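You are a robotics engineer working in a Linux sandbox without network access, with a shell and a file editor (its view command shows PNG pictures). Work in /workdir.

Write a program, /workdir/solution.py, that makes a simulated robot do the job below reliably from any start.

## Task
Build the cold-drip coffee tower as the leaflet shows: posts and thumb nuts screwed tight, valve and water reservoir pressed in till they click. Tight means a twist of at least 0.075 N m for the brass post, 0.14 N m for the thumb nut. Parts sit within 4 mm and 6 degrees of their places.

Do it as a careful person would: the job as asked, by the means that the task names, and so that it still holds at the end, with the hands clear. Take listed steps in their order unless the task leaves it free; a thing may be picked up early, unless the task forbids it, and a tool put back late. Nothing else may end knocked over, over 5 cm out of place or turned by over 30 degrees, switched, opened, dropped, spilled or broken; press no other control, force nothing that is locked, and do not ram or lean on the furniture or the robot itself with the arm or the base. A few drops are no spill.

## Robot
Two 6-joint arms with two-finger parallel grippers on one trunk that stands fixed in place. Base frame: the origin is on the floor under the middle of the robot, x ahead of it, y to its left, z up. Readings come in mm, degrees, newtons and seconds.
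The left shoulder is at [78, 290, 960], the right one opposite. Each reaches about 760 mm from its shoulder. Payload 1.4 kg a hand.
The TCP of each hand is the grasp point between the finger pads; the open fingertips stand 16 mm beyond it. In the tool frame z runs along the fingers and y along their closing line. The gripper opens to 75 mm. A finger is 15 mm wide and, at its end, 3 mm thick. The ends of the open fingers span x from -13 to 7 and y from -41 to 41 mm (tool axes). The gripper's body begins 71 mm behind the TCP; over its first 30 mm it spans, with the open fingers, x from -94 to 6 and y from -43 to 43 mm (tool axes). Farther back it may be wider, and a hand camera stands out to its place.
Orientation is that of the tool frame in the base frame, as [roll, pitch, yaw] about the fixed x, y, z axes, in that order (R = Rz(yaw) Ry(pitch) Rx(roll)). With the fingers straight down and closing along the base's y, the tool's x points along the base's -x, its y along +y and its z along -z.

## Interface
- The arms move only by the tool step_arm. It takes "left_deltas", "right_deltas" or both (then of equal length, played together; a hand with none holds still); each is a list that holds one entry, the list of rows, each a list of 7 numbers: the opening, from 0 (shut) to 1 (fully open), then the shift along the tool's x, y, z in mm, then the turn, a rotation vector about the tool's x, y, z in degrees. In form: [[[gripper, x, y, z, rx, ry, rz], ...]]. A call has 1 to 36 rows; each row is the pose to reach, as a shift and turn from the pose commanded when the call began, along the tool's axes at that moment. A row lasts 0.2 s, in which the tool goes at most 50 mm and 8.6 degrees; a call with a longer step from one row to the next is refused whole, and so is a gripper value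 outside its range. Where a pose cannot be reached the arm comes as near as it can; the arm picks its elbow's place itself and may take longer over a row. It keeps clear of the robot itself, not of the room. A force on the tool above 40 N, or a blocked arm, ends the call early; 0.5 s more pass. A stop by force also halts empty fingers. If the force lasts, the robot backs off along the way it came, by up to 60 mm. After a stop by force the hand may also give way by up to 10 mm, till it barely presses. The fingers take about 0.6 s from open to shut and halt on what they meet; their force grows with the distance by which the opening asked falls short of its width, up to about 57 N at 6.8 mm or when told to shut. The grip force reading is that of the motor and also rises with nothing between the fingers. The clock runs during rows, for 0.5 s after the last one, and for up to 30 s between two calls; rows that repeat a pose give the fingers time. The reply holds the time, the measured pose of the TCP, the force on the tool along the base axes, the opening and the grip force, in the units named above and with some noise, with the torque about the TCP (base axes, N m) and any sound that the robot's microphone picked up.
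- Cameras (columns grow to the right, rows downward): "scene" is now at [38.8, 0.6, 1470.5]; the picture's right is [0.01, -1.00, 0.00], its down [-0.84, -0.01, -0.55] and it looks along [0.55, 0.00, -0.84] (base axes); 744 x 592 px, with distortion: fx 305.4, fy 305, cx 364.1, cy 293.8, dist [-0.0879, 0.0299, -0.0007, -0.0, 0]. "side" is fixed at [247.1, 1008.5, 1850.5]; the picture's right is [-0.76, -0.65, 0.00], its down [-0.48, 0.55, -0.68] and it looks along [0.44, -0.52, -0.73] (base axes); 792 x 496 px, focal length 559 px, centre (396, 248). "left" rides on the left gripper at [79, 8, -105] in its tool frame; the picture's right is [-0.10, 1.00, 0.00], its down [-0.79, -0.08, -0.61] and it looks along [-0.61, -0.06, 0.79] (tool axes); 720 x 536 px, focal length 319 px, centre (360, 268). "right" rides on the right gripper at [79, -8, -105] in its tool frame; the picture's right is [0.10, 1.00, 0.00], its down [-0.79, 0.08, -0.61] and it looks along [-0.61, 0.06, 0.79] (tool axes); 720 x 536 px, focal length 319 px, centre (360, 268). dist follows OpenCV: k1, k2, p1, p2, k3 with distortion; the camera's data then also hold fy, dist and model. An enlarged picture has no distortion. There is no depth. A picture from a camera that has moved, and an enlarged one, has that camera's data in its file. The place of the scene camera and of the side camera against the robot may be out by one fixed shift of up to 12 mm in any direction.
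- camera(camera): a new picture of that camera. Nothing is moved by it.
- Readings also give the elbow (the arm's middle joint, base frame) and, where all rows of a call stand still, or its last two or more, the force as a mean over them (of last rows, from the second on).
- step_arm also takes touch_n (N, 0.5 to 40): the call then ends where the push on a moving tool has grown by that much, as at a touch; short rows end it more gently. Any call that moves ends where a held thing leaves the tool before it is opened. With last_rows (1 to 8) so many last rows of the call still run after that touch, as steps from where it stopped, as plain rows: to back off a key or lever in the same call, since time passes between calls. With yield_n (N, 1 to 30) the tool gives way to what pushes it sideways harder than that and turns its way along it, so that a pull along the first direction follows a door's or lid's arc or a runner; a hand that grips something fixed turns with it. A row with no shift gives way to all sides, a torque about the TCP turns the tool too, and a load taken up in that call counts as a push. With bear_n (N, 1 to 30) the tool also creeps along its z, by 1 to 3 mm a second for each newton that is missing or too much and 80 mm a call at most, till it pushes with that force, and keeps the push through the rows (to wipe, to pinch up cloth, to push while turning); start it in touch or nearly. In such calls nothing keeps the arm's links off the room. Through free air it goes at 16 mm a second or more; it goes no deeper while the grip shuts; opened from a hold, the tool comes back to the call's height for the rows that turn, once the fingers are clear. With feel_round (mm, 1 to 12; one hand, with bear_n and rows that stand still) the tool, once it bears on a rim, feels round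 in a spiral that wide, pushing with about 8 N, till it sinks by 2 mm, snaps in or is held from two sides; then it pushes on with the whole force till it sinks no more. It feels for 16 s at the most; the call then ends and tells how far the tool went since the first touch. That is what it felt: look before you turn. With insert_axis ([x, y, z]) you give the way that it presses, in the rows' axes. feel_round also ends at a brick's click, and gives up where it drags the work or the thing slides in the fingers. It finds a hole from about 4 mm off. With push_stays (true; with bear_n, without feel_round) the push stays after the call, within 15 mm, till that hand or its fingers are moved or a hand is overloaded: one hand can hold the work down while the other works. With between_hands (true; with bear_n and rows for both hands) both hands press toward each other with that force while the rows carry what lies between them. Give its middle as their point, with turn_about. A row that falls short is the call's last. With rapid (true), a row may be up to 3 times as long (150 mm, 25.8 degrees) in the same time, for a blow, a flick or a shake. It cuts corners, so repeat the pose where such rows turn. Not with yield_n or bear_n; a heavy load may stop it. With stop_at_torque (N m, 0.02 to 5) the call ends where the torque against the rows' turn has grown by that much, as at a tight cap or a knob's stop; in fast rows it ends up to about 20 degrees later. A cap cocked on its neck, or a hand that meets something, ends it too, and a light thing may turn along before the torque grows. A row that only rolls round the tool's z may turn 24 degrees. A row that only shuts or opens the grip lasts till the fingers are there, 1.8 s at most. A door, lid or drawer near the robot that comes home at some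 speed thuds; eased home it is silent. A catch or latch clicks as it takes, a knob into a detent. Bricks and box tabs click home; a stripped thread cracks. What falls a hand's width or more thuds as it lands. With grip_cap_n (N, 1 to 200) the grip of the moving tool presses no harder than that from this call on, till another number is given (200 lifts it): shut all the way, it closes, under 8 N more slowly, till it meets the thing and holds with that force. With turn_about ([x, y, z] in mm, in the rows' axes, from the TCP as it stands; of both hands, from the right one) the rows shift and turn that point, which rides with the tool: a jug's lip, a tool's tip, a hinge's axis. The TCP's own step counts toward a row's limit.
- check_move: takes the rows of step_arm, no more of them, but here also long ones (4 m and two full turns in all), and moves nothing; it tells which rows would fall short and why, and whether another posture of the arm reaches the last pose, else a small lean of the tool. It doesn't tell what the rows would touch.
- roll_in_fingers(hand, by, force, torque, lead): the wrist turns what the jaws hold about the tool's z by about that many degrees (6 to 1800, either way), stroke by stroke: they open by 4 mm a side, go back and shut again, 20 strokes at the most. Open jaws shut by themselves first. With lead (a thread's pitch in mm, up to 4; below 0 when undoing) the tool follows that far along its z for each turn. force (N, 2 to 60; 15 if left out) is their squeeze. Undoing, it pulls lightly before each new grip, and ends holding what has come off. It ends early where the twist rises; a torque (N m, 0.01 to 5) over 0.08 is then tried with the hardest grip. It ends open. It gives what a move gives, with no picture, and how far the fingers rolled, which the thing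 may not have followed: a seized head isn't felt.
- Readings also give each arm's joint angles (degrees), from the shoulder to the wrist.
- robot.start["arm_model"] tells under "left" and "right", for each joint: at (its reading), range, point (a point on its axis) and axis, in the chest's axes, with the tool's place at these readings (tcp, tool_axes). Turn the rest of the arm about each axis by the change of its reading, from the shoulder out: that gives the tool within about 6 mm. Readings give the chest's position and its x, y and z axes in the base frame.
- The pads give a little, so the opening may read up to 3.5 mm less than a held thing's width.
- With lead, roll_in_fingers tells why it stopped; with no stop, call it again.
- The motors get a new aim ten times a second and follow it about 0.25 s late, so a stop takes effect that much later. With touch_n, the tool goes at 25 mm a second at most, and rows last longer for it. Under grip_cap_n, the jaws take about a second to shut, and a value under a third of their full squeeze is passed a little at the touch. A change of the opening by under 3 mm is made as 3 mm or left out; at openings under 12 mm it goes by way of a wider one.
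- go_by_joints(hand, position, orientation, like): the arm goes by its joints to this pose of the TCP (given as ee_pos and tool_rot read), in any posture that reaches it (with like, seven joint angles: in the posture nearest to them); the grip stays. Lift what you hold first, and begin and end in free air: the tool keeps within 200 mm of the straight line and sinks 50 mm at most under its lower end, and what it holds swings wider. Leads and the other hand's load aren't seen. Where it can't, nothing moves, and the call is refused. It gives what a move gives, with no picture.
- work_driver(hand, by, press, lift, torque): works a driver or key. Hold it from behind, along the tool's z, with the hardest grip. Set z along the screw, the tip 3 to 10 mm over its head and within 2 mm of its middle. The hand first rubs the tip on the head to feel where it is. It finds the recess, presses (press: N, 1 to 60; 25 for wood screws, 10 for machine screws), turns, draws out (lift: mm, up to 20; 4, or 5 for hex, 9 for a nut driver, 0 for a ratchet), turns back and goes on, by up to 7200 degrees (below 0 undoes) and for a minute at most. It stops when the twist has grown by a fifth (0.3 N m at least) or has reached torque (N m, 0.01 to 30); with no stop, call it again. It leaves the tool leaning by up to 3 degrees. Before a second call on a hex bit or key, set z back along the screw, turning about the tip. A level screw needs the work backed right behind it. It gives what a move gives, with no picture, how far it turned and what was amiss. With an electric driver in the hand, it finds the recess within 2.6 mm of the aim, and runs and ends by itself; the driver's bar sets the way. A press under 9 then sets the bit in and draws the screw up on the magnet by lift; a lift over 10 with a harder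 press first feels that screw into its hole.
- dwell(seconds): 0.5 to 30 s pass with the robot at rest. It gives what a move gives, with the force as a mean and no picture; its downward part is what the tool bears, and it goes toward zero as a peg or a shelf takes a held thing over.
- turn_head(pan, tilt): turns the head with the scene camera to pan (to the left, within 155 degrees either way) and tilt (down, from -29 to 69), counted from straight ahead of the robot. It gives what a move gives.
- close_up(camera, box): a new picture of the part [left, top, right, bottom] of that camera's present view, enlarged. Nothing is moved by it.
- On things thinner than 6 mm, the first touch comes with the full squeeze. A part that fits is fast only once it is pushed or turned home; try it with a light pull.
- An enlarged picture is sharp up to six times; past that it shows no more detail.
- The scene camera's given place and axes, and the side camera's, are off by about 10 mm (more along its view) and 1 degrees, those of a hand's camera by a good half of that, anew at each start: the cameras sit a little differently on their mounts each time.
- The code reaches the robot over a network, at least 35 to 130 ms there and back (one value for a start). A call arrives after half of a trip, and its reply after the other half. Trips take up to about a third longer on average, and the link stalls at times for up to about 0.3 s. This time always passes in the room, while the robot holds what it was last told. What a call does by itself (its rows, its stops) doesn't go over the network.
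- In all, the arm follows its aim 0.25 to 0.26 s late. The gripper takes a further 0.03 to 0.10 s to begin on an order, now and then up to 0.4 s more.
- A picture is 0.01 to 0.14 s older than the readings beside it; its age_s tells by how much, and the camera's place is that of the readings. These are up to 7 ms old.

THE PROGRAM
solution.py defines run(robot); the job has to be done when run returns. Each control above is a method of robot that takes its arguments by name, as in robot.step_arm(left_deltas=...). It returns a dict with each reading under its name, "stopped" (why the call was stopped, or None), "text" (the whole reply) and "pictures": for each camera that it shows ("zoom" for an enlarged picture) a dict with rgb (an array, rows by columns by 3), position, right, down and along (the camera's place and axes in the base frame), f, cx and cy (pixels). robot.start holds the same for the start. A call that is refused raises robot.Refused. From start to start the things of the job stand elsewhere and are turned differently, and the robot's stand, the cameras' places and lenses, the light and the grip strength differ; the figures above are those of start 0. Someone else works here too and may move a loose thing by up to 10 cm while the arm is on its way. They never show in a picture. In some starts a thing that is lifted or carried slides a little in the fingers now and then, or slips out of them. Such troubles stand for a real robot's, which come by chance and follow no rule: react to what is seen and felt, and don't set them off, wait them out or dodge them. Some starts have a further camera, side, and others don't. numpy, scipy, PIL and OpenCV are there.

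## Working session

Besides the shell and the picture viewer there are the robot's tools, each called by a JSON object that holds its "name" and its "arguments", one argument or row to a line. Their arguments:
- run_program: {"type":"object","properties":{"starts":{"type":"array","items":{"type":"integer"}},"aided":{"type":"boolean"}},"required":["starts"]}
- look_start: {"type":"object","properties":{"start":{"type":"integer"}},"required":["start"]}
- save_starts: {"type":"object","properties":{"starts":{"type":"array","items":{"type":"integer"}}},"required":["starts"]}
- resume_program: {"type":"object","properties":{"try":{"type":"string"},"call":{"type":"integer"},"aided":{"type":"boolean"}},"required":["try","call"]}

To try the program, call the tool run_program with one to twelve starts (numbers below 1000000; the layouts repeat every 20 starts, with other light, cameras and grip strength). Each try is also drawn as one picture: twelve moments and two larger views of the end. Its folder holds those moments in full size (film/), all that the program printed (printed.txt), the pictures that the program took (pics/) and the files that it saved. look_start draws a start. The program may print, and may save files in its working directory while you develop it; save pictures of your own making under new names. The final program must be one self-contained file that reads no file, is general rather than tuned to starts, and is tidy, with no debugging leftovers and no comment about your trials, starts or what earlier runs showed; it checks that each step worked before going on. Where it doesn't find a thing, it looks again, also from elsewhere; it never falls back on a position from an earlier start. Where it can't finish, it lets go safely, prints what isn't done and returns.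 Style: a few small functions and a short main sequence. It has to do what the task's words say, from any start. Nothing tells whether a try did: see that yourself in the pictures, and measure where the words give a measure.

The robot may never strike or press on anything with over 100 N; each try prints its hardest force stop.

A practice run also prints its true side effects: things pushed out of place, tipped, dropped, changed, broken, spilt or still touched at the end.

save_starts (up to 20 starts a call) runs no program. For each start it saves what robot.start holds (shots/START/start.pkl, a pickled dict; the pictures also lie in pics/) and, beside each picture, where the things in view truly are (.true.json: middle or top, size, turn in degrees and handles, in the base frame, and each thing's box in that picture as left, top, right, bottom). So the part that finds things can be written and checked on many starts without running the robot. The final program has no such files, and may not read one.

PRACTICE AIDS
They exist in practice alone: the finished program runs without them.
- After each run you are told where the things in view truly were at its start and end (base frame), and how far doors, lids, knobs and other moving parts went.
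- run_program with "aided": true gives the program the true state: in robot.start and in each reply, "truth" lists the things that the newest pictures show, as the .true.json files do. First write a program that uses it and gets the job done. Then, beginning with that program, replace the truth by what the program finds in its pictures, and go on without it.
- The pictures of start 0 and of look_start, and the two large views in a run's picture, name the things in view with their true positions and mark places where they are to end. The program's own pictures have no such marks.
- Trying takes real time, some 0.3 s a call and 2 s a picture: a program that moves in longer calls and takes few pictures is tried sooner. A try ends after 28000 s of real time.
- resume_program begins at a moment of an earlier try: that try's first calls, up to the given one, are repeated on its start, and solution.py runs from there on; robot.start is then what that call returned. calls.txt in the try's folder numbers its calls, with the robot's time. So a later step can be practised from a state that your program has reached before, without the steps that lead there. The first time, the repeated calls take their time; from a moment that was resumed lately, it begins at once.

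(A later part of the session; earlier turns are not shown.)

```bash
cd /workdir/dev && cat src/50_grips.py src/70_handling.py
```

```text
# ---------------------------------------------------------------- choosing grips

Grip = collections.namedtuple("Grip", "tool width cost")  # the tool's pose in the part's frame
Reach = collections.namedtuple("Reach", "cost arm grip tool away")  # a grip put on a part; open fingers come from away

# Where a round part may be pinched: height, diameter, and how far from the TCP toward the fingertips.
PINCHES = {
    "post": [(70, 15.8, 2), (45, 15.8, 2), (125, 11, 2), (170, 11, 2)],
    "flask": [(26, 64, 2)],
    "chamber": [(45, 52, 2)],
    "filter": [(34, 11, 9), (38, 11, 8), (2, 43, 6)],
    "spreader": [(14.5, 54, 8), (3.5, 42.6, 9)],
    "nut": [(14.5, 21.8, 7)],
    "valve": [(38, 32, 6), (43, 32, 9), (27, 32, 9), (12, 13, 9)],
    "reservoir": [(55, 58, 2), (75, 58, 6), (41, 58, 6), (6, 14, 9)],
    "cover": [(25, 16, 9), (13, 60, 9), (8, 60, 8)],
}
PICK_LIFT, RELEASE = 35, 8
DIPS = (-90, -60, -45, -30, -15, 0, 10, 20, 30, 38, 45, 52, 60, 75, 90)


def pinch(point, heading, dip, roll, depth):
    return tool_pose(point, heading, dip, roll) @ shift(0, 0, -depth)


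def gripper(T, gap):
    hand = Body("hand", PALM, T)
    return [hand] + [Body("finger", solids, shift(0, side * gap / 2, 0), hand) for solids, side in zip(FINGERS, (1, -1))]


def apart(bodies, others):
    rows = np.vstack([body.skin() for body in bodies])
    return min((other.distance(rows[:, :3], 60) - rows[:, 3]).min() for other in others)


@functools.cache
def grips(name):
    """The grips that a part allows, the best first."""
    if name in PINCHES:
        found = [Grip(pinch((0, 0, height), 0, dip, roll, depth), width, 6 * rank + abs(dip - 45) / 8 + roll / 60)
                 for rank, (height, width, depth) in enumerate(PINCHES[name]) for dip in DIPS for roll in (0, 180)]
    else:
        found = [Grip(pinch((x, y, 6), heading, 0, roll, 0), 12, abs(heading - 90) / 15 + abs(x) / 6)
                 for x, y in ((0, -32 if name == "wide shelf" else -23), (45, -10), (-45, -10))
                 for heading in (50, 70, 90, 110, 130) for roll in (90, -90)]
        found += [Grip(pinch((x, 0, 2.8 + 9.5 * np.cos(np.radians(dip - 45))), heading, dip, 0, 9), 30, x / 20 + abs(dip - 70) / 15)
                  for x in (58, 74) for heading in (0, 180) for dip in (45, 60, 75, 90)]
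    part = Body(name, SHAPES[name], np.eye(4))
    return sorted((g for g in found if apart(gripper(g.tool, g.width + 3), [part]) > 0.8), key=lambda g: g.cost)


@functools.cache
def symmetries(name):
    return [pose(rot("z", angle)) for angle in range(0, 360, 10 if name in PINCHES else 180)]


def open_gap(grip, spare=14):
    return min(grip.width + spare, 75)


def held_grip(arm):
    return Grip(inv(arm.held.T), arm.gap + 0.6, 0)


@contextlib.contextmanager
def supposing(thing, **values):
    """Gives attributes other values for a while."""
    before = {key: getattr(thing, key) for key in values}
    vars(thing).update(values)
    try:
        yield
    finally:
        vars(thing).update(before)


@contextlib.contextmanager
def posed(arm, q, gap):
    """Shows the arm in another posture for a while."""
    arm.show(q, gap)
    try:
        yield
    finally:
        arm.show(arm.posture, arm.gap)


def strain(postures):
    """A cost that grows as postures near the joint limits or bend the wrist aside."""
    if any(q is None for q in postures):
        return np.inf
    return 30 / min(joint_margin(q) for q in postures) + abs(postures[0][4] - 90) / 20 + abs(postures[0][5]) / 60


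def find_reach(cell, arm, grip, part, place, lift, spare):
    """The easiest free way to have this grip on the part at a place, and lift mm above it."""
    tools = [place @ S @ grip.tool for S in symmetries(part.name)]
    postures = [[arm.posture_for(shift(0, 0, z) @ T, 2.5) for z in (0, lift)] for T in tools]
    costs = [strain(pair) for pair in postures]
    free = functools.partial(cell.clearance, arm, caution=6, ignore=cell.other(arm).bodies)
    with supposing(part, T=place, parent=None), supposing(arm, held=None):
        for k in np.argsort(costs)[:np.isfinite(costs).sum()]:
            if free(postures[k][:1], open_gap(grip, spare))[0] < 1.2:
                continue
            with supposing(part, T=shift(0, 0, -1000)):
                if free(postures[k][1:], grip.width + 3)[0] < 1.2:
                    continue
            for away in 50 * unit([UP - 2 * tools[k][:3, 2], -tools[k][:3, 2], UP]):
                way = [arm.posture_for(shift(away * share) @ tools[k], 2.5) for share in (0.15, 0.35, 0.65, 1)]
                if strain(way) < np.inf and (free(way, open_gap(grip, spare)) > [1.2, 1.2, 2, 4]).all():
                    return Reach(costs[k] + grip.cost / 2, arm, grip, tools[k], away)


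def find_meeting(cell, part, give, take):
    """Where one hand can pass the part to the other: the giver's posture, and the taker's Reach."""
    giver, taker, back = give.arm, take.arm, shift(0, 0, -50)
    holding = [body for z in (0, -20) for body in gripper(give.grip.tool @ shift(0, 0, z), open_gap(give.grip))]
    tools = [S @ take.grip.tool for S in symmetries(part.name)]
    gaps = [apart(gripper(T, open_gap(take.grip)) + gripper(T @ shift(0, 0, -20), take.grip.width), holding) for T in tools]
    roomy = [(T, gap) for T, gap in zip(tools, gaps) if gap > 5]
    choices = []
    for R, (T, gap) in zip(Rotation.random(2000, 0).as_matrix(), itertools.cycle(roomy)):
        place = pose(R, DICE.uniform((330, -80, 980), (480, 80, 1100))) @ shift(-part.solids[0].box.mean(0))
        if (place @ T)[0, 2] > -0.2 and (place @ give.grip.tool)[0, 2] > -0.2:
            pairs = [[arm.posture_for(place @ tool @ step, 8) for step in (np.eye(4), back)]
                     for arm, tool in ((giver, give.grip.tool), (taker, T))]
            choices.append((sum(map(strain, pairs)) + 150 / gap, place, place @ T, pairs))
    for cost, place, tool, (giving, taking) in sorted(choices, key=first)[:40]:
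        if cost < np.inf and cell.clearance(giver, giving, 75, taker.bodies + [part]).min() > 25:
            with posed(giver, giving[0], give.grip.width), supposing(part, T=place, parent=None), supposing(taker, held=None):
                others = [body for body in cell.parts + cell.furniture if body is not part]
                if (cell.clearance(taker, taking, open_gap(take.grip)).min() > 1.2 and apart([part], others) > 25
                        and cell.clearance(taker, taking, 75, giver.fingers + [giver.hand, part]).min() > 25):
                    return giving[0], Reach(cost, taker, take.grip, tool, -50 * tool[:3, 2])


def plan_grips(cell, part, goal, lift):
    """The grips that bring the part to its goal, first to last; from one to the next it is handed over."""
    def reaches(*where):
        found = (find_reach(cell, arm, grip, part, *where) for grip in grips(part.name) for arm in cell.arms)
        return (reach for reach in found if reach)

    def cheapest(reaches, count):
        return [reach for arm in cell.arms for reach in sorted((r for r in reaches if r.arm is arm), key=lambda r: r.cost)[:count]]

    starts = [Reach(0, arm, held_grip(arm), None, None) for arm in cell.arms if arm.held is part]
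    ends, direct = [], []
    for end in reaches(goal, lift, RELEASE):
        ends.append(end)
        start = not starts and find_reach(cell, end.arm, end.grip, part, part.world, PICK_LIFT, 14)
        direct += [start._replace(cost=start.cost + end.cost)] if start else []
        if direct and min(reach.cost for reach in direct) < end.grip.cost + 5:
            break
    if direct:
        return [min(direct, key=lambda reach: reach.cost)]
    pairs = list(itertools.product(starts or cheapest(list(reaches(part.world, PICK_LIFT, 14)), 8), cheapest(ends, 12)))
    plans = [[start, end] for start, end in pairs if start.arm is not end.arm]
    plans += [[start, Reach(30 + 10 * DICE.random(), cell.other(end.arm), grip, None, None), end]
              for start, end in pairs if start.arm is end.arm for grip in grips(part.name)]
    meetings, best = {}, (np.inf, None)
    for plan in sorted(plans, key=lambda plan: sum(reach.cost for reach in plan)):
        cost = sum(reach.cost for reach in plan)
        if cost + 12 * (len(plan) - 1) > best[0] or len(meetings) > (40 if best[1] else 300):
            break
        for give, take in zip(plan, plan[1:]):
            key = give.arm.name, id(give.grip), id(take.grip)
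            if key not in meetings and cost < np.inf:
                meetings[key] = find_meeting(cell, part, give, take)
            cost += meetings[key][1].cost if meetings.get(key) else np.inf
        best = min(best, (cost, plan), key=first)
    return best[1]


# ---------------------------------------------------------------- handling the parts

TIGHT, CLICKS = {"post": 0.075, "nut": 0.14}, ("valve", "reservoir")  # the twist asked for (N m); what is pressed in
Seat = collections.namedtuple("Seat", "height rest gates")

# A part's height over the base's top, how much higher it rests till it is screwed or pressed home,
# and the heights over its seat at which it meets something that it has to be lined up with.
SEATS = {"post": Seat(0, 4, [11.5]), "flask": Seat(0, 0, [6]), "wide shelf": Seat(90, 0, [134, 116]),
         "chamber": Seat(86, 0, [16]), "filter": Seat(105, 8, [47]), "spreader": Seat(145, 0, [7]),
         "narrow shelf": Seat(206, 0, [18]), "nut": Seat(218, 3, [6]), "valve": Seat(196, 3, [22]),
         "reservoir": Seat(229, 3, [15]), "cover": Seat(307, 0, [7])}

# How far a part may have shifted (mm) and turned (degrees) since it was last seen.
HELD, RESTING, NUDGED = np.array([2, 1, 2, 2, 3, 2]), np.array([2, 2, 2, 2, 2, 2]), np.array([0.7, 0.7, 0.05, 0.05, 0.05, 0.5])


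def watch(cell, arm, point):
    """Brings the other hand to where its camera sees the point from another side."""
    helper, seen_along = cell.other(arm), bearing(point - arm.camera.world[:3, 3])
    choices = []
    for heading, dip, distance in itertools.product(range(-110, 111, 10), (30, 42, 55, 70), (220, 280, 350, 430)):
        T = tool_pose(point, heading, dip) @ shift(-CAMERA_IN_TOOL - distance * unit([-0.3, 0, 1]))
        q = helper.posture_for(T, 6)
        if q is not None:
            choices.append((distance / 100 + 5 * abs(np.cos(np.radians(heading - seen_along))) + strain([q]) / 4, T, q))
    near = point + arc(0, 0, 12)[::6] @ np.eye(3)[:2]
    for _, T, q in sorted(choices, key=first):
        hidden = any(body.hides(near, apply(T, CAMERA_IN_TOOL), 2).any() for body in arm.bodies)
        if not hidden and cell.clearance(helper, [q], 75)[0] > 50:
            helper.opening = 75.0
            with contextlib.suppress(NoWay):
                return cell.travel(helper, q)


def sight(cell, arm, part, freedom, point=None):
    """Measures a part's pose anew, and the base's with it."""
    for reach in (6, 18):
        before = part.T, cell.base.T
        freedoms = {cell.base: NUDGED, part: np.multiply(freedom, reach / 6)}
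        match = cell.look(arm, part.middle if point is None else point, freedoms, reach)[part]
        if match.share > 0.4 or match.points < 20:
            return
        part.T, cell.base.T = before
    raise Trouble(f"the {part.name} is not where it was expected")


def grasp(arm, grip, force=30):
    arm.grip(force)
    if not -5 < arm.gap - grip.width < 3:
        arm.spread(open_gap(grip))
        raise Trouble(f"the {arm.name} hand did not get its grip")


def pick(cell, part, reach):
    arm, before = reach.arm, part.world
    arm.opening = min(reach.grip.width + 30, 75)
    cell.travel(arm, arm.posture_for(shift(reach.away) @ reach.tool))
    sight(cell, arm, part, 2 * NUDGED)
    if length(part.world[:3, 3] - before[:3, 3]) > 5:
        raise Trouble(f"the {part.name} has been moved")
    arm.opening = open_gap(reach.grip)
    tool = part.world @ inv(before) @ reach.tool
    arm.glide(shift(reach.away / 2) @ tool, 15, free=True)
    arm.home_in(tool, 10)
    grasp(arm, reach.grip)
    arm.held = part
    part.attach(arm.hand)
    arm.glide(shift(0, 0, PICK_LIFT) @ arm.hand.world, 8)


def hand_over(cell, part, giver, take):
    """Passes the part to the other hand."""
    sight(cell, giver, part, HELD)
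    give = Reach(0, giver, held_grip(giver), None, None)
    meeting = find_meeting(cell, part, give, take)
    if not meeting:
        raise Trouble(f"the hands cannot meet at the {part.name}")
    taker, take = take.arm, meeting[1]
    with posed(giver, meeting[0], giver.gap):
        local = inv(part.world) @ take.tool
    cell.travel(giver, meeting[0])
    taker.opening = open_gap(take.grip)
    cell.travel(taker, taker.posture_for(shift(take.away) @ take.tool))
    for back in (18, 0):
        sight(cell, taker, part, HELD)
        taker.home_in(part.world @ local @ shift(0, 0, -back), 12)
    grasp(taker, take.grip)
    giver.spread(open_gap(give.grip))
    giver.held, taker.held = None, part
    part.attach(taker.hand)
    giver.glide(giver.hand.world @ shift(0, 0, -50), 12)
    cell.park(giver)
    sight(cell, taker, part, HELD)


def fetch(cell, part, goal, lift):
    """Gets the part into a hand that can take it to its goal, and returns that hand's Reach there."""
    for arm in cell.arms:
        reach = arm.held is part and find_reach(cell, arm, held_grip(arm), part, goal, lift, RELEASE)
        if reach:
            return reach
    plan = plan_grips(cell, part, goal, lift)
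    if not plan:
        raise Trouble(f"no grip brings the {part.name} to its place")
    if plan[0].arm.held is not part:
        pick(cell, part, plan[0])
    for give, take in zip(plan, plan[1:]):
        hand_over(cell, part, give.arm, take)
    arm = plan[-1].arm
    return find_reach(cell, arm, held_grip(arm), part, goal, lift, RELEASE) or find_reach(cell, arm, plan[-1].grip, part, goal, lift, RELEASE)


def seat_of(cell, part, x):
    """The pose of the part in the tower, turned as little from its present one as its symmetry allows."""
    seat, R = cell.base.world @ shift(x, 0, BASE_TOP + SEATS[part.name].height), part.world[:3, :3]
    if part.name in PINCHES:
        return pose(swing(R[:, 2], seat[:3, 2]) @ R, seat[:3, 3])
    return min((seat @ S for S in symmetries(part.name)), key=lambda T: length(turn_vector(R.T @ T[:3, :3])))


def off_seat(cell, part, x):
    """How far the part is beside its seat and over it (mm), and how far it is turned from it (degrees)."""
    miss = inv(seat_of(cell, part, x)) @ part.world
    ends = np.outer([-1, 1], [0 if part.name in PINCHES else POST_SPAN, 0, 0])
    return length((apply(miss, ends) - ends)[:, :2]).max(), miss[2, 3], length(turn_vector(miss))


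def hold_over(cell, arm, x, offset, pace, free):
    """Moves the held part to an offset from its seat."""
    arm.glide(shift(offset) @ seat_of(cell, arm.held, x) @ inv(arm.held.T), pace, free)


def pass_gate(cell, arm, x, gate, rest):
    """Lowers the held part through a gate, lining it up on the way; where it catches, lifts it and tries again."""
    part = arm.held
    for attempt in range(14):
        aim = np.r_[DICE.normal(0, 0.08 * attempt, 2), 0]
        for height in (18, 12, 7, 3.5):
            hold_over(cell, arm, x, aim + (gate + height) * UP, 6, True)
            if height == 12:
                sight(cell, arm, part, HELD, part.world[:3, 3])
        if off_seat(cell, part, x)[0] < 1.6 + 0.2 * attempt:
            hold_over(cell, arm, x, aim + max(gate - 9, rest - 1.5) * UP, 3, False)
            sight(cell, arm, part, HELD, part.world[:3, 3])
            aside, height, turned = off_seat(cell, part, x)
            if height < max(gate - 4, (gate + rest) / 2) and aside < 3 and turned < 4:
                return
    raise Trouble(f"the {part.name} does not go in")


def set_in(cell, part, x):
    """Fetches a part and lowers it onto its seat; returns the Reach of the hand that still holds it."""
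    seat = SEATS[part.name]
    lift = seat.gates[0] + 20
    reach = fetch(cell, part, shift(0, 0, seat.rest) @ seat_of(cell, part, x), lift)
    arm = reach.arm
    cell.travel(arm, arm.posture_for(shift(0, 0, lift) @ reach.tool))
    watch(cell, arm, seat_of(cell, part, x)[:3, 3] + seat.gates[0] * UP)
    sight(cell, arm, part, HELD, part.world[:3, 3])
    for gate in seat.gates:
        pass_gate(cell, arm, x, gate, seat.rest)
    for height in np.arange(seat.rest - 1.5, seat.gates[-1] - 9, 36)[::-1]:
        hold_over(cell, arm, x, height * UP, 6, False)
        sight(cell, arm, part, HELD, part.world[:3, 3])
    return reach


def let_go(cell, reach, x):
    """Leaves the held part in the tower, and checks that it sits there."""
    arm, part = reach.arm, reach.arm.held
    part.attach(None)
    arm.held = None
    arm.spread(open_gap(reach.grip, RELEASE))
    arm.glide(shift(reach.away) @ arm.hand.world, 10)
    part.T = shift(0, 0, SEATS[part.name].rest * (part.name in TIGHT)) @ seat_of(cell, part, x)
    sight(cell, arm, part, RESTING, part.world[:3, 3] + 20 * UP)
    aside, height, turned = off_seat(cell, part, x)
    if aside > 3.5 or height > 3.5 + SEATS[part.name].rest * (part.name in TIGHT) or turned > 5.5:
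        raise Trouble(f"the {part.name} does not sit well")
    part.attach(cell.base)


def stand_back(cell):
    """Ends whatever the hands were doing, and takes them out of the way."""
    for arm in sorted(cell.arms, key=lambda arm: (arm.push, -length(arm.hand.world[:3, 3] - cell.base.middle))):
        if arm.push:
            arm.send([arm.posture] * 6)
        if arm.held and arm.gap < 4:
            cell.lose(arm.held)
            arm.held = None
        if not arm.held and arm.gap > arm.opening + 4:
            arm.spread(arm.gap + RELEASE)
        cell.park(arm)
```

```bash
cd /workdir/dev && cat src/60_survey.py src/80_fastening.py src/90_main.py
```

```text
# ---------------------------------------------------------------- finding things

ON_TABLE, LOOSE = np.array([8, 8, 0.05, 0.02, 0.02, 6]), np.array([8, 8, 0.3, 1, 1, 10])
SEEN = 0.52  # the share of its edges that a part shows when it is there


def level_head(view, bodies, reach, rises=(0,)):
    """Corrects the scene camera's height and tilt, so that bodies of known size and height fit its view."""
    movers, trials = [view.camera] + bodies, []
    starts, pixels = [body.T for body in movers], [view.project(body.middle) for body in bodies]
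    for rise in rises:
        view.camera.T = shift(0, 0, rise) @ starts[0]
        for body, body.T, pixel in zip(bodies, starts[1:], pixels):
            body.T = shift(view.point_at(pixel, body.middle[2]) - body.middle) @ body.T
        unknowns = [Unknown(body, [60, 60, *(ON_TABLE if stands(body) else LOOSE)[2:]], body.middle) for body in bodies]
        matches = fit(itertools.product([view], bodies), unknowns + [Unknown(view.camera, [0, 0, 15, 0.5, 0.5, 0])], bodies, reach)
        trials.append((agreement(matches), [body.T for body in movers]))
    score, poses = max(trials, key=first)
    for body, T in zip(movers, poses):
        body.T = T
    return score


def find_table(view):
    """The table's rim, from where its green top ends in a picture as seen from above."""
    step, best = 4, (-np.inf, None)
    x, y = np.mgrid[-340:1300:step, -1100:1100:step]
    redness = np.clip(lookup(view.lab, *view.project(np.dstack([x, y, TABLE + 0 * x])).transpose(2, 0, 1))[..., 1], -8, 8)
    rim = TABLE_EDGES[0].edges(None, 2 * step)
    for yaw in np.arange(-60, 60, 1.5):
        T, template = pose(rot("z", yaw)) @ shift(0, 350, 0), np.zeros((240, 320), np.float32)
        for outside in range(-14, 15, step):
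            cells = apply(T, rim[:, :3] + outside * np.cross(rim[:, 3:], UP))[:, :2] / step + (120.5, 160.5)
            np.add.at(template, tuple(cells.astype(int).clip(0, (239, 319)).T), np.sign(outside))
        _, score, _, (column, row) = cv2.minMaxLoc(cv2.matchTemplate(redness, template, cv2.TM_CCORR))
        best = max(best, (score, shift(x[row + 120, 0], y[0, column + 160], TABLE) @ T), key=first)
    return Body("table", TABLE_EDGES, best[1])


def stands(body):
    return body.T[2, 2] > 0.99 and body.name not in ("valve", "reservoir")


def refine(views, body, poses, others, reach):
    """Fits a body from each of the poses; yields each Match while the body is in the pose that it led to."""
    for body.T in poses:
        unknown = Unknown(body, ON_TABLE if stands(body) else LOOSE, body.middle)
        yield fit(itertools.product(views, [body]), [unknown], others, reach)[body]


def jiggled(part, count, size):
    """The part's pose, and others near it on the table."""
    moves = DICE.normal(0, size, (count, 3)) * (np.arange(count) > 0)[:, None]
    return [shift(x, y, 0) @ about(part.middle, rot("z", yaw)) @ part.T for x, y, yaw in moves]


def furnish(cell, view, rises):
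    """Finds the table, and with it the counter and the two leaflets."""
    table = find_table(view)
    leaflets = [Body("leaflet", FURNITURE["leaflet"], table.T @ place) for place in LEAFLETS]
    if rises:
        level_head(view, [table, leaflets[1]], 24, rises)
    for body in [table] + leaflets:
        poses = [body.T @ shift(x, 0, 0) for x in range(-24, 25, 8)]
        body.T = max(((m.share, body.T) for m in refine([view], body, poses, cell.parts, 10)), key=first)[1]
    cell.furniture[1:] = [Body(name, FURNITURE[name], table.T) for name in ("table", "counter")] + leaflets


def table_spots(cell):
    return apply(cell.furniture[1].T, [(x, y, 0) for x in range(25, 480, 90) for y in range(-45, -570 - x, -90)])


@functools.cache
def restings(name):
    """The poses in which a part can rest on a table: the upright ones, and all others."""
    if name not in PINCHES:
        return [pose(rot("z", yaw)) for yaw in range(-180, 180 if name == "block" else 0, 5)], []
    profile, poses = SHAPES[name][0].loops[0], []
    hull = ConvexHull(np.vstack([profile, profile * (-1, 1)]))
    for ends, (outward, upward, offset) in zip(hull.points[hull.simplices], hull.equations):
        if outward > -1e-6 and upward > -0.99 and length(ends[0] - ends[1]) > 15:
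            T = pose(rot("y", np.degrees(np.arctan2(outward, -upward))), -offset * UP)
            T = shift(-apply(T, SHAPES[name][0].box.mean(0)) * (1, 1, 0)) @ T
            poses += [pose(rot("z", yaw)) @ T for yaw in range(0, 360, 360 if upward > 0.99 else 4 if name == "post" else 15)]
    return [np.eye(4)], poses


def likeness(view, part, spots):
    """How like the part's own, from 0 to 1, the colour is where the view should show it; the spots show the table's."""
    colour = view.colour(0.85 * part.skin()[::3, :3] + 0.15 * part.middle) - view.colour(spots)
    return 1 / (1 + (max(length((colour - TINTS[part.name]) * (0.3, 1.3, 1)) - 8, 0) / 15) ** 2)


def guesses(view, part, spots, poses):
    """The likeliest places of the part in these poses, each within 55 mm of one of the spots."""
    found = []
    for spot in spots[view.shows(spots, -50)]:
        here = []
        for T in poses:
            part.T = shift(spot) @ T
            outline = Outline(view, part, [])
            if len(outline) > 30:
                scores, level = outline.votes(55 * view.scale(spot))
                _, score, _, best = cv2.minMaxLoc(scores)
                pixel = view.project(part.middle) + level * (np.array(best) - len(scores) // 2)
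                part.T = shift(view.point_at(pixel, part.middle[2]) - part.middle) @ part.T
                here.append((-score * likeness(view, part, spots), part.T))
        found += sorted(here, key=first)[:5]
    return [T for _, T in sorted(found, key=first)[:14]]


def settle(cell, views, part, poses, best):
    """Fits the part from each of the poses; returns the best score and pose so far that is not inside something else."""
    others = [body for body in cell.movables if part not in body.chain()]
    for match in refine(views, part, poses, cell.movables, 4):
        if match.points > 40 and match.share > best[0] and apart([part], others + cell.furniture) > -4:
            tints = [likeness(view, part, table_spots(cell)) for view in views if view.shows(part.middle)]
            best = max(best, (match.share * max(tints, default=0), part.T), key=first)
    part.T = best[1]
    return best


def locate(cell, views, part, enough=SEEN):
    """Looks for a missing part: where it was, on the block, in the tower, and then all over the table."""
    places = [] if part.T is None else [part.T]
    places += [cell.block.T @ shift(peg) for peg in PEGS.get(part.name, []) if cell.block in cell.parts]
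    best = settle(cell, views, part, places, (0, part.T))
    for poses in restings(part.name):
        if best[0] < enough + 0.05:
            best = settle(cell, views, part, [T for view in views for T in guesses(view, part, table_spots(cell), poses)], best)
            for size in (6, 3, 2) if best[0] > 0.2 else ():
                best = settle(cell, views, part, jiggled(part, 12, size), best)
    print(part.name, round(best[0], 2), end="; ")
    if best[0] > enough:
        cell.missing.remove(part)
        cell.parts.append(part)
        for view in views:
            view.erase(part)


def survey(cell, view):
    """Finds the furniture and the parts in a panorama, and corrects the scene camera by them."""
    furnish(cell, view, range(-30, 31, 10))
    locate(cell, [view], cell.base, 0.3)
    if not cell.parts:
        raise Trouble("the base is not in sight")
    level_head(view, cell.parts, 4, range(-24, 25, 6))
    for part in list(cell.missing):
        locate(cell, [view], part)
    level_head(view, cell.parts, 4)
    furnish(cell, view, ())


def overview(cell, arm):
    """A view of the table from a hand's camera, which stays valid after the arm has gone again."""
    middle = apply(cell.furniture[1].T, (220, -330 + 110 * arm.side, 0)) + DICE.normal(0, 40, 3) * (1, 1, 0)
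    heading = bearing(middle - arm_root(arm.side))
    tools = (tool_pose(middle, heading, dip) @ shift(-CAMERA_IN_TOOL - 480 * unit([-0.4, 0, 1])) for dip in range(50, 10, -5))
    postures = (arm.posture_for(T, 6) for T in tools)
    cell.travel(arm, next((q for q in postures if q is not None and cell.clearance(arm, [q], 75)[0] > 30), None))
    view = cell.panorama(arm.camera, table_spots(cell))
    cell.refit([view], {}, 3, 10)
    view.camera = Body("still", T=arm.camera.world)
    cell.park(arm)
    return view


def review(cell):
    """Checks that the loose parts are still where they were, and looks for those that are not, also from the hands."""
    views = [cell.panorama(cell.head, table_spots(cell))]
    loose = [part for part in cell.parts if part.parent is None]
    matches = cell.refit(views, {part: NUDGED for part in loose}, reach=4)
    for part in loose:
        if matches[part].points > 40 and matches[part].share < 0.42:
            cell.lose(part)
    for arm, enough in ((None, SEEN), *((arm, SEEN - 0.08) for arm in cell.arms if not arm.held)):
        views += [overview(cell, arm)] if arm and cell.missing else []
        for part in cell.parts if cell.missing else ():
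            views[-1].erase(part)
        for part in list(cell.missing):
            locate(cell, views, part, enough)


# ---------------------------------------------------------------- screwing and pressing

Sweep = collections.namedtuple("Sweep", "score arm grip headings")


def find_hold(cell, arm):
    """A pose in which the shut fingertips touch the base, with the hand well over to its own side."""
    choices = []
    for x, y, heading, dip in itertools.product((-58, -35, 0, 35, 58), (-34, 34), range(-90, 91, 15), (35, 42, 55, 70)):
        T = tool_pose(apply(cell.base.world, (x, y, BASE_TOP)), heading, dip) @ shift(-FINGERTIP)
        postures = [arm.posture_for(shift(0, 0, z) @ T, 4) for z in (8, 30)]
        choices.append((strain(postures) - arm.side * (T[1, 3] + apply(T, WRIST_IN_TOOL)[1]) / 20, T, postures))
    for cost, T, postures in sorted(choices, key=first):
        if cost < np.inf and cell.clearance(arm, postures, 0, cell.other(arm).bodies, 13).min() > 4:
            return T


def find_sweep(cell, arm, part):
    """The grip with which a standing part can be turned farthest in one stroke, and the headings it passes."""
    best, headings = Sweep(0, arm, None, []), np.arange(150, -151, -6)
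    for grip in grips(part.name):
        postures = [arm.posture_for(pose(rot("z", h), part.world[:3, 3]) @ grip.tool, 6) for h in headings]
        free = np.array([q is not None and abs(q[4] - 90) < 68 and q[2] > 38 for q in postures])
        if 6 * free.sum() - grip.cost > max(best.score, 20):
            free[free] = cell.clearance(arm, list(itertools.compress(postures, free)), open_gap(grip), (), 12) > 2.5
            run = max((list(run) for ok, run in itertools.groupby(range(len(free)), free.__getitem__) if ok), key=len, default=[])
            if 6 * len(run) - grip.cost > best.score:
                best = Sweep(6 * len(run) - grip.cost, arm, grip, headings[run])
    return best


def plan_screwing(cell, part):
    """The best Sweep of one hand, and the pose in which the other holds the base down meanwhile."""
    plans = []
    for helper in cell.arms:
        hold = find_hold(cell, helper)
        if hold is not None:
            with posed(helper, helper.posture_for(hold), 0):
                plans.append((find_sweep(cell, cell.other(helper), part), hold))
    if not any(sweep.score for sweep, _ in plans):
        raise Trouble(f"no room to turn the {part.name}")
    return max(plans, key=first.score)


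def swing_round(sweep, part, headings, pace, free):
    """Moves the hand round the part's axis through the headings."""
    arm = sweep.arm
    path = [arm.posture_for(pose(rot("z", h), part.world[:3, 3]) @ sweep.grip.tool, -1) for h in headings]
    if any(q is None for q in path):
        raise Trouble(f"the {arm.name} arm cannot turn the {part.name}")
    arm.follow(path, pace, free)


def twist_on(arm, part):
    """The clockwise torque (N m) that the hand puts on the part, from how far the joints give way sideways."""
    J = jacobian(arm.side, arm.posture, apply(inv(arm.frame.T), part.middle))
    return np.linalg.solve(J.T, STIFFNESS * arm.yielded * [1, 0, 0, 0, 1, 1])[5]


def hold_down(cell, arm, hold):
    """Presses the base onto the table with the shut fingertips."""
    arm.opening = 0.0
    cell.travel(arm, arm.posture_for(shift(0, 0, 30) @ hold))
    sight(cell, arm, cell.base, NUDGED)
    arm.glide(shift(0, 0, 5) @ hold, 10, free=True)
    arm.glide(hold, 4)
    arm.send([arm.posture] * 6, push=12)


def take_hold(cell, sweep, part):
    """Puts the open fingers round the part and tries the stroke, to learn the arm's errors along it."""
    arm, headings, middle = sweep.arm, sweep.headings, len(sweep.headings) // 2
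    arm.opening = open_gap(sweep.grip)
    tool = pose(rot("z", headings[middle]), part.world[:3, 3]) @ sweep.grip.tool
    cell.travel(arm, arm.posture_for(tool @ shift(0, 0, -50)))
    sight(cell, arm, part, NUDGED / 4)
    arm.glide(tool, 12, free=True)
    for leg in (headings[middle:], headings[middle:][::-1], headings[:middle][::-1]):
        swing_round(sweep, part, leg, 60, True)
        sight(cell, arm, part, NUDGED / 4)
        arm.learn()


def stroke(sweep, part):
    """Turns the part clockwise by one sweep and swings back; returns the twist felt where the wrist is straightest."""
    arm, headings = sweep.arm, sweep.headings
    straight = max(3, np.abs(headings - bearing(part.middle - arm_root(arm.side))).argmin())
    arm.grip(200)
    swing_round(sweep, part, headings[:straight + 1], 60, False)
    twist = twist_on(arm, part)
    swing_round(sweep, part, headings[straight:], 60, False)
    arm.spread(open_gap(sweep.grip))
    swing_round(sweep, part, headings[::-1], 100, True)
    return twist


def screw(cell, part, x):
    """Screws a part down stroke by stroke, till the fingers slip on it at more than the twist asked for."""
    stand_back(cell)
    sweep, hold = plan_screwing(cell, part)
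    arm, helper = sweep.arm, cell.other(sweep.arm)
    hold_down(cell, helper, hold)
    take_hold(cell, sweep, part)
    twists = []
    while len(twists) * np.ptp(sweep.headings) < 360 * (5 if part.name == "post" else 7):
        twists.append(stroke(sweep, part))
    part.T = inv(cell.base.world) @ seat_of(cell, part, x)
    swing_round(sweep, part, sweep.headings[:len(sweep.headings) // 2], 60, True)
    arm.glide(arm.hand.world @ shift(0, 0, -50), 15)
    helper.send([helper.posture] * 5)
    helper.glide(shift(0, 0, 30) @ helper.hand.world, 10)


def press_home(cell, arm, x):
    """Presses the held part straight down, harder and harder, till it clicks."""
    arm.grip(45)
    q = arm.posture_for(seat_of(cell, arm.held, x) @ inv(arm.held.T), -1)
    for push in (8, 14, 20, 26, 31):
        reply = arm.send([q] * 4, push)
        print(push, off_seat(cell, arm.held, x), [line for line in reply["text"].splitlines() if "click" in line or "sound" in line])
        if "click" in reply["text"]:
            break
    arm.send([q] * 8)


# ---------------------------------------------------------------- the job

# The leaflet's steps: each part, and where along the base it goes.
STEPS = [("post", -POST_SPAN), ("post", POST_SPAN), ("flask", 0), ("wide shelf", 0), ("chamber", 0), ("filter", 0),
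         ("spreader", 0), ("narrow shelf", 0), ("nut", -POST_SPAN), ("nut", POST_SPAN), ("valve", 0), ("reservoir", 0),
         ("cover", 0)]


def get_ready(cell):
    """Clears the view, finds all things, and measures the arms against them."""
    for arm in cell.arms:
        raised = arm.posture + (PARKED - arm.posture) * (0.08, 0.35, 0.35, 0.35, 0.35, 0.35)
        arm.follow(densely([arm.posture, raised, PARKED], 40), 60, free=True)
    survey(cell, cell.panorama(cell.head, cuboid(200, 950, -700, 700, TABLE, TABLE + 100)))
    for arm in cell.arms:
        cell.fit_mount(arm)
        cell.calibrate(arm)
        cell.park(arm)


def choose(cell, name, x):
    """The part for a step: the one that is already in its place or in a hand, or else a loose one."""
    parts = [part for part in cell.named(name) if part.parent is not cell.base or abs(part.T[0, 3] - x) < 10]
    if not parts or cell.base in cell.missing:
        raise Trouble(f"the {'base' if parts else name} is nowhere to be seen")
    return min(parts, key=lambda part: (part.parent is None, length(part.middle - cell.base.middle)))


def mount(cell, part, x):
    if part.parent is not cell.base:
        reach = set_in(cell, part, x)
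        if part.name in CLICKS:
            press_home(cell, reach.arm, x)
        let_go(cell, reach, x)
    if part.name in TIGHT:
        screw(cell, part, x)


def do_step(cell, name, x):
    for _ in range(6):
        try:
            stand_back(cell)
            review(cell)
            return mount(cell, choose(cell, name, x), x)
        except (Trouble, cell.robot.Refused) as trouble:
            print(f"Trying the {name} again: {trouble}.")
    raise Trouble(f"the {name} could not be mounted")


def run(robot):
    cell, steps = Cell(robot), list(STEPS)
    try:
        get_ready(cell)
        while steps:
            do_step(cell, *steps[0])
            steps.pop(0)
        print("The tower is built.")
    except (Trouble, robot.Refused) as trouble:
        print(f"Stopping, as {trouble}. Not done: {', '.join(name for name, _ in steps)}.")
    with contextlib.suppress(Trouble, robot.Refused):
        stand_back(cell)
```

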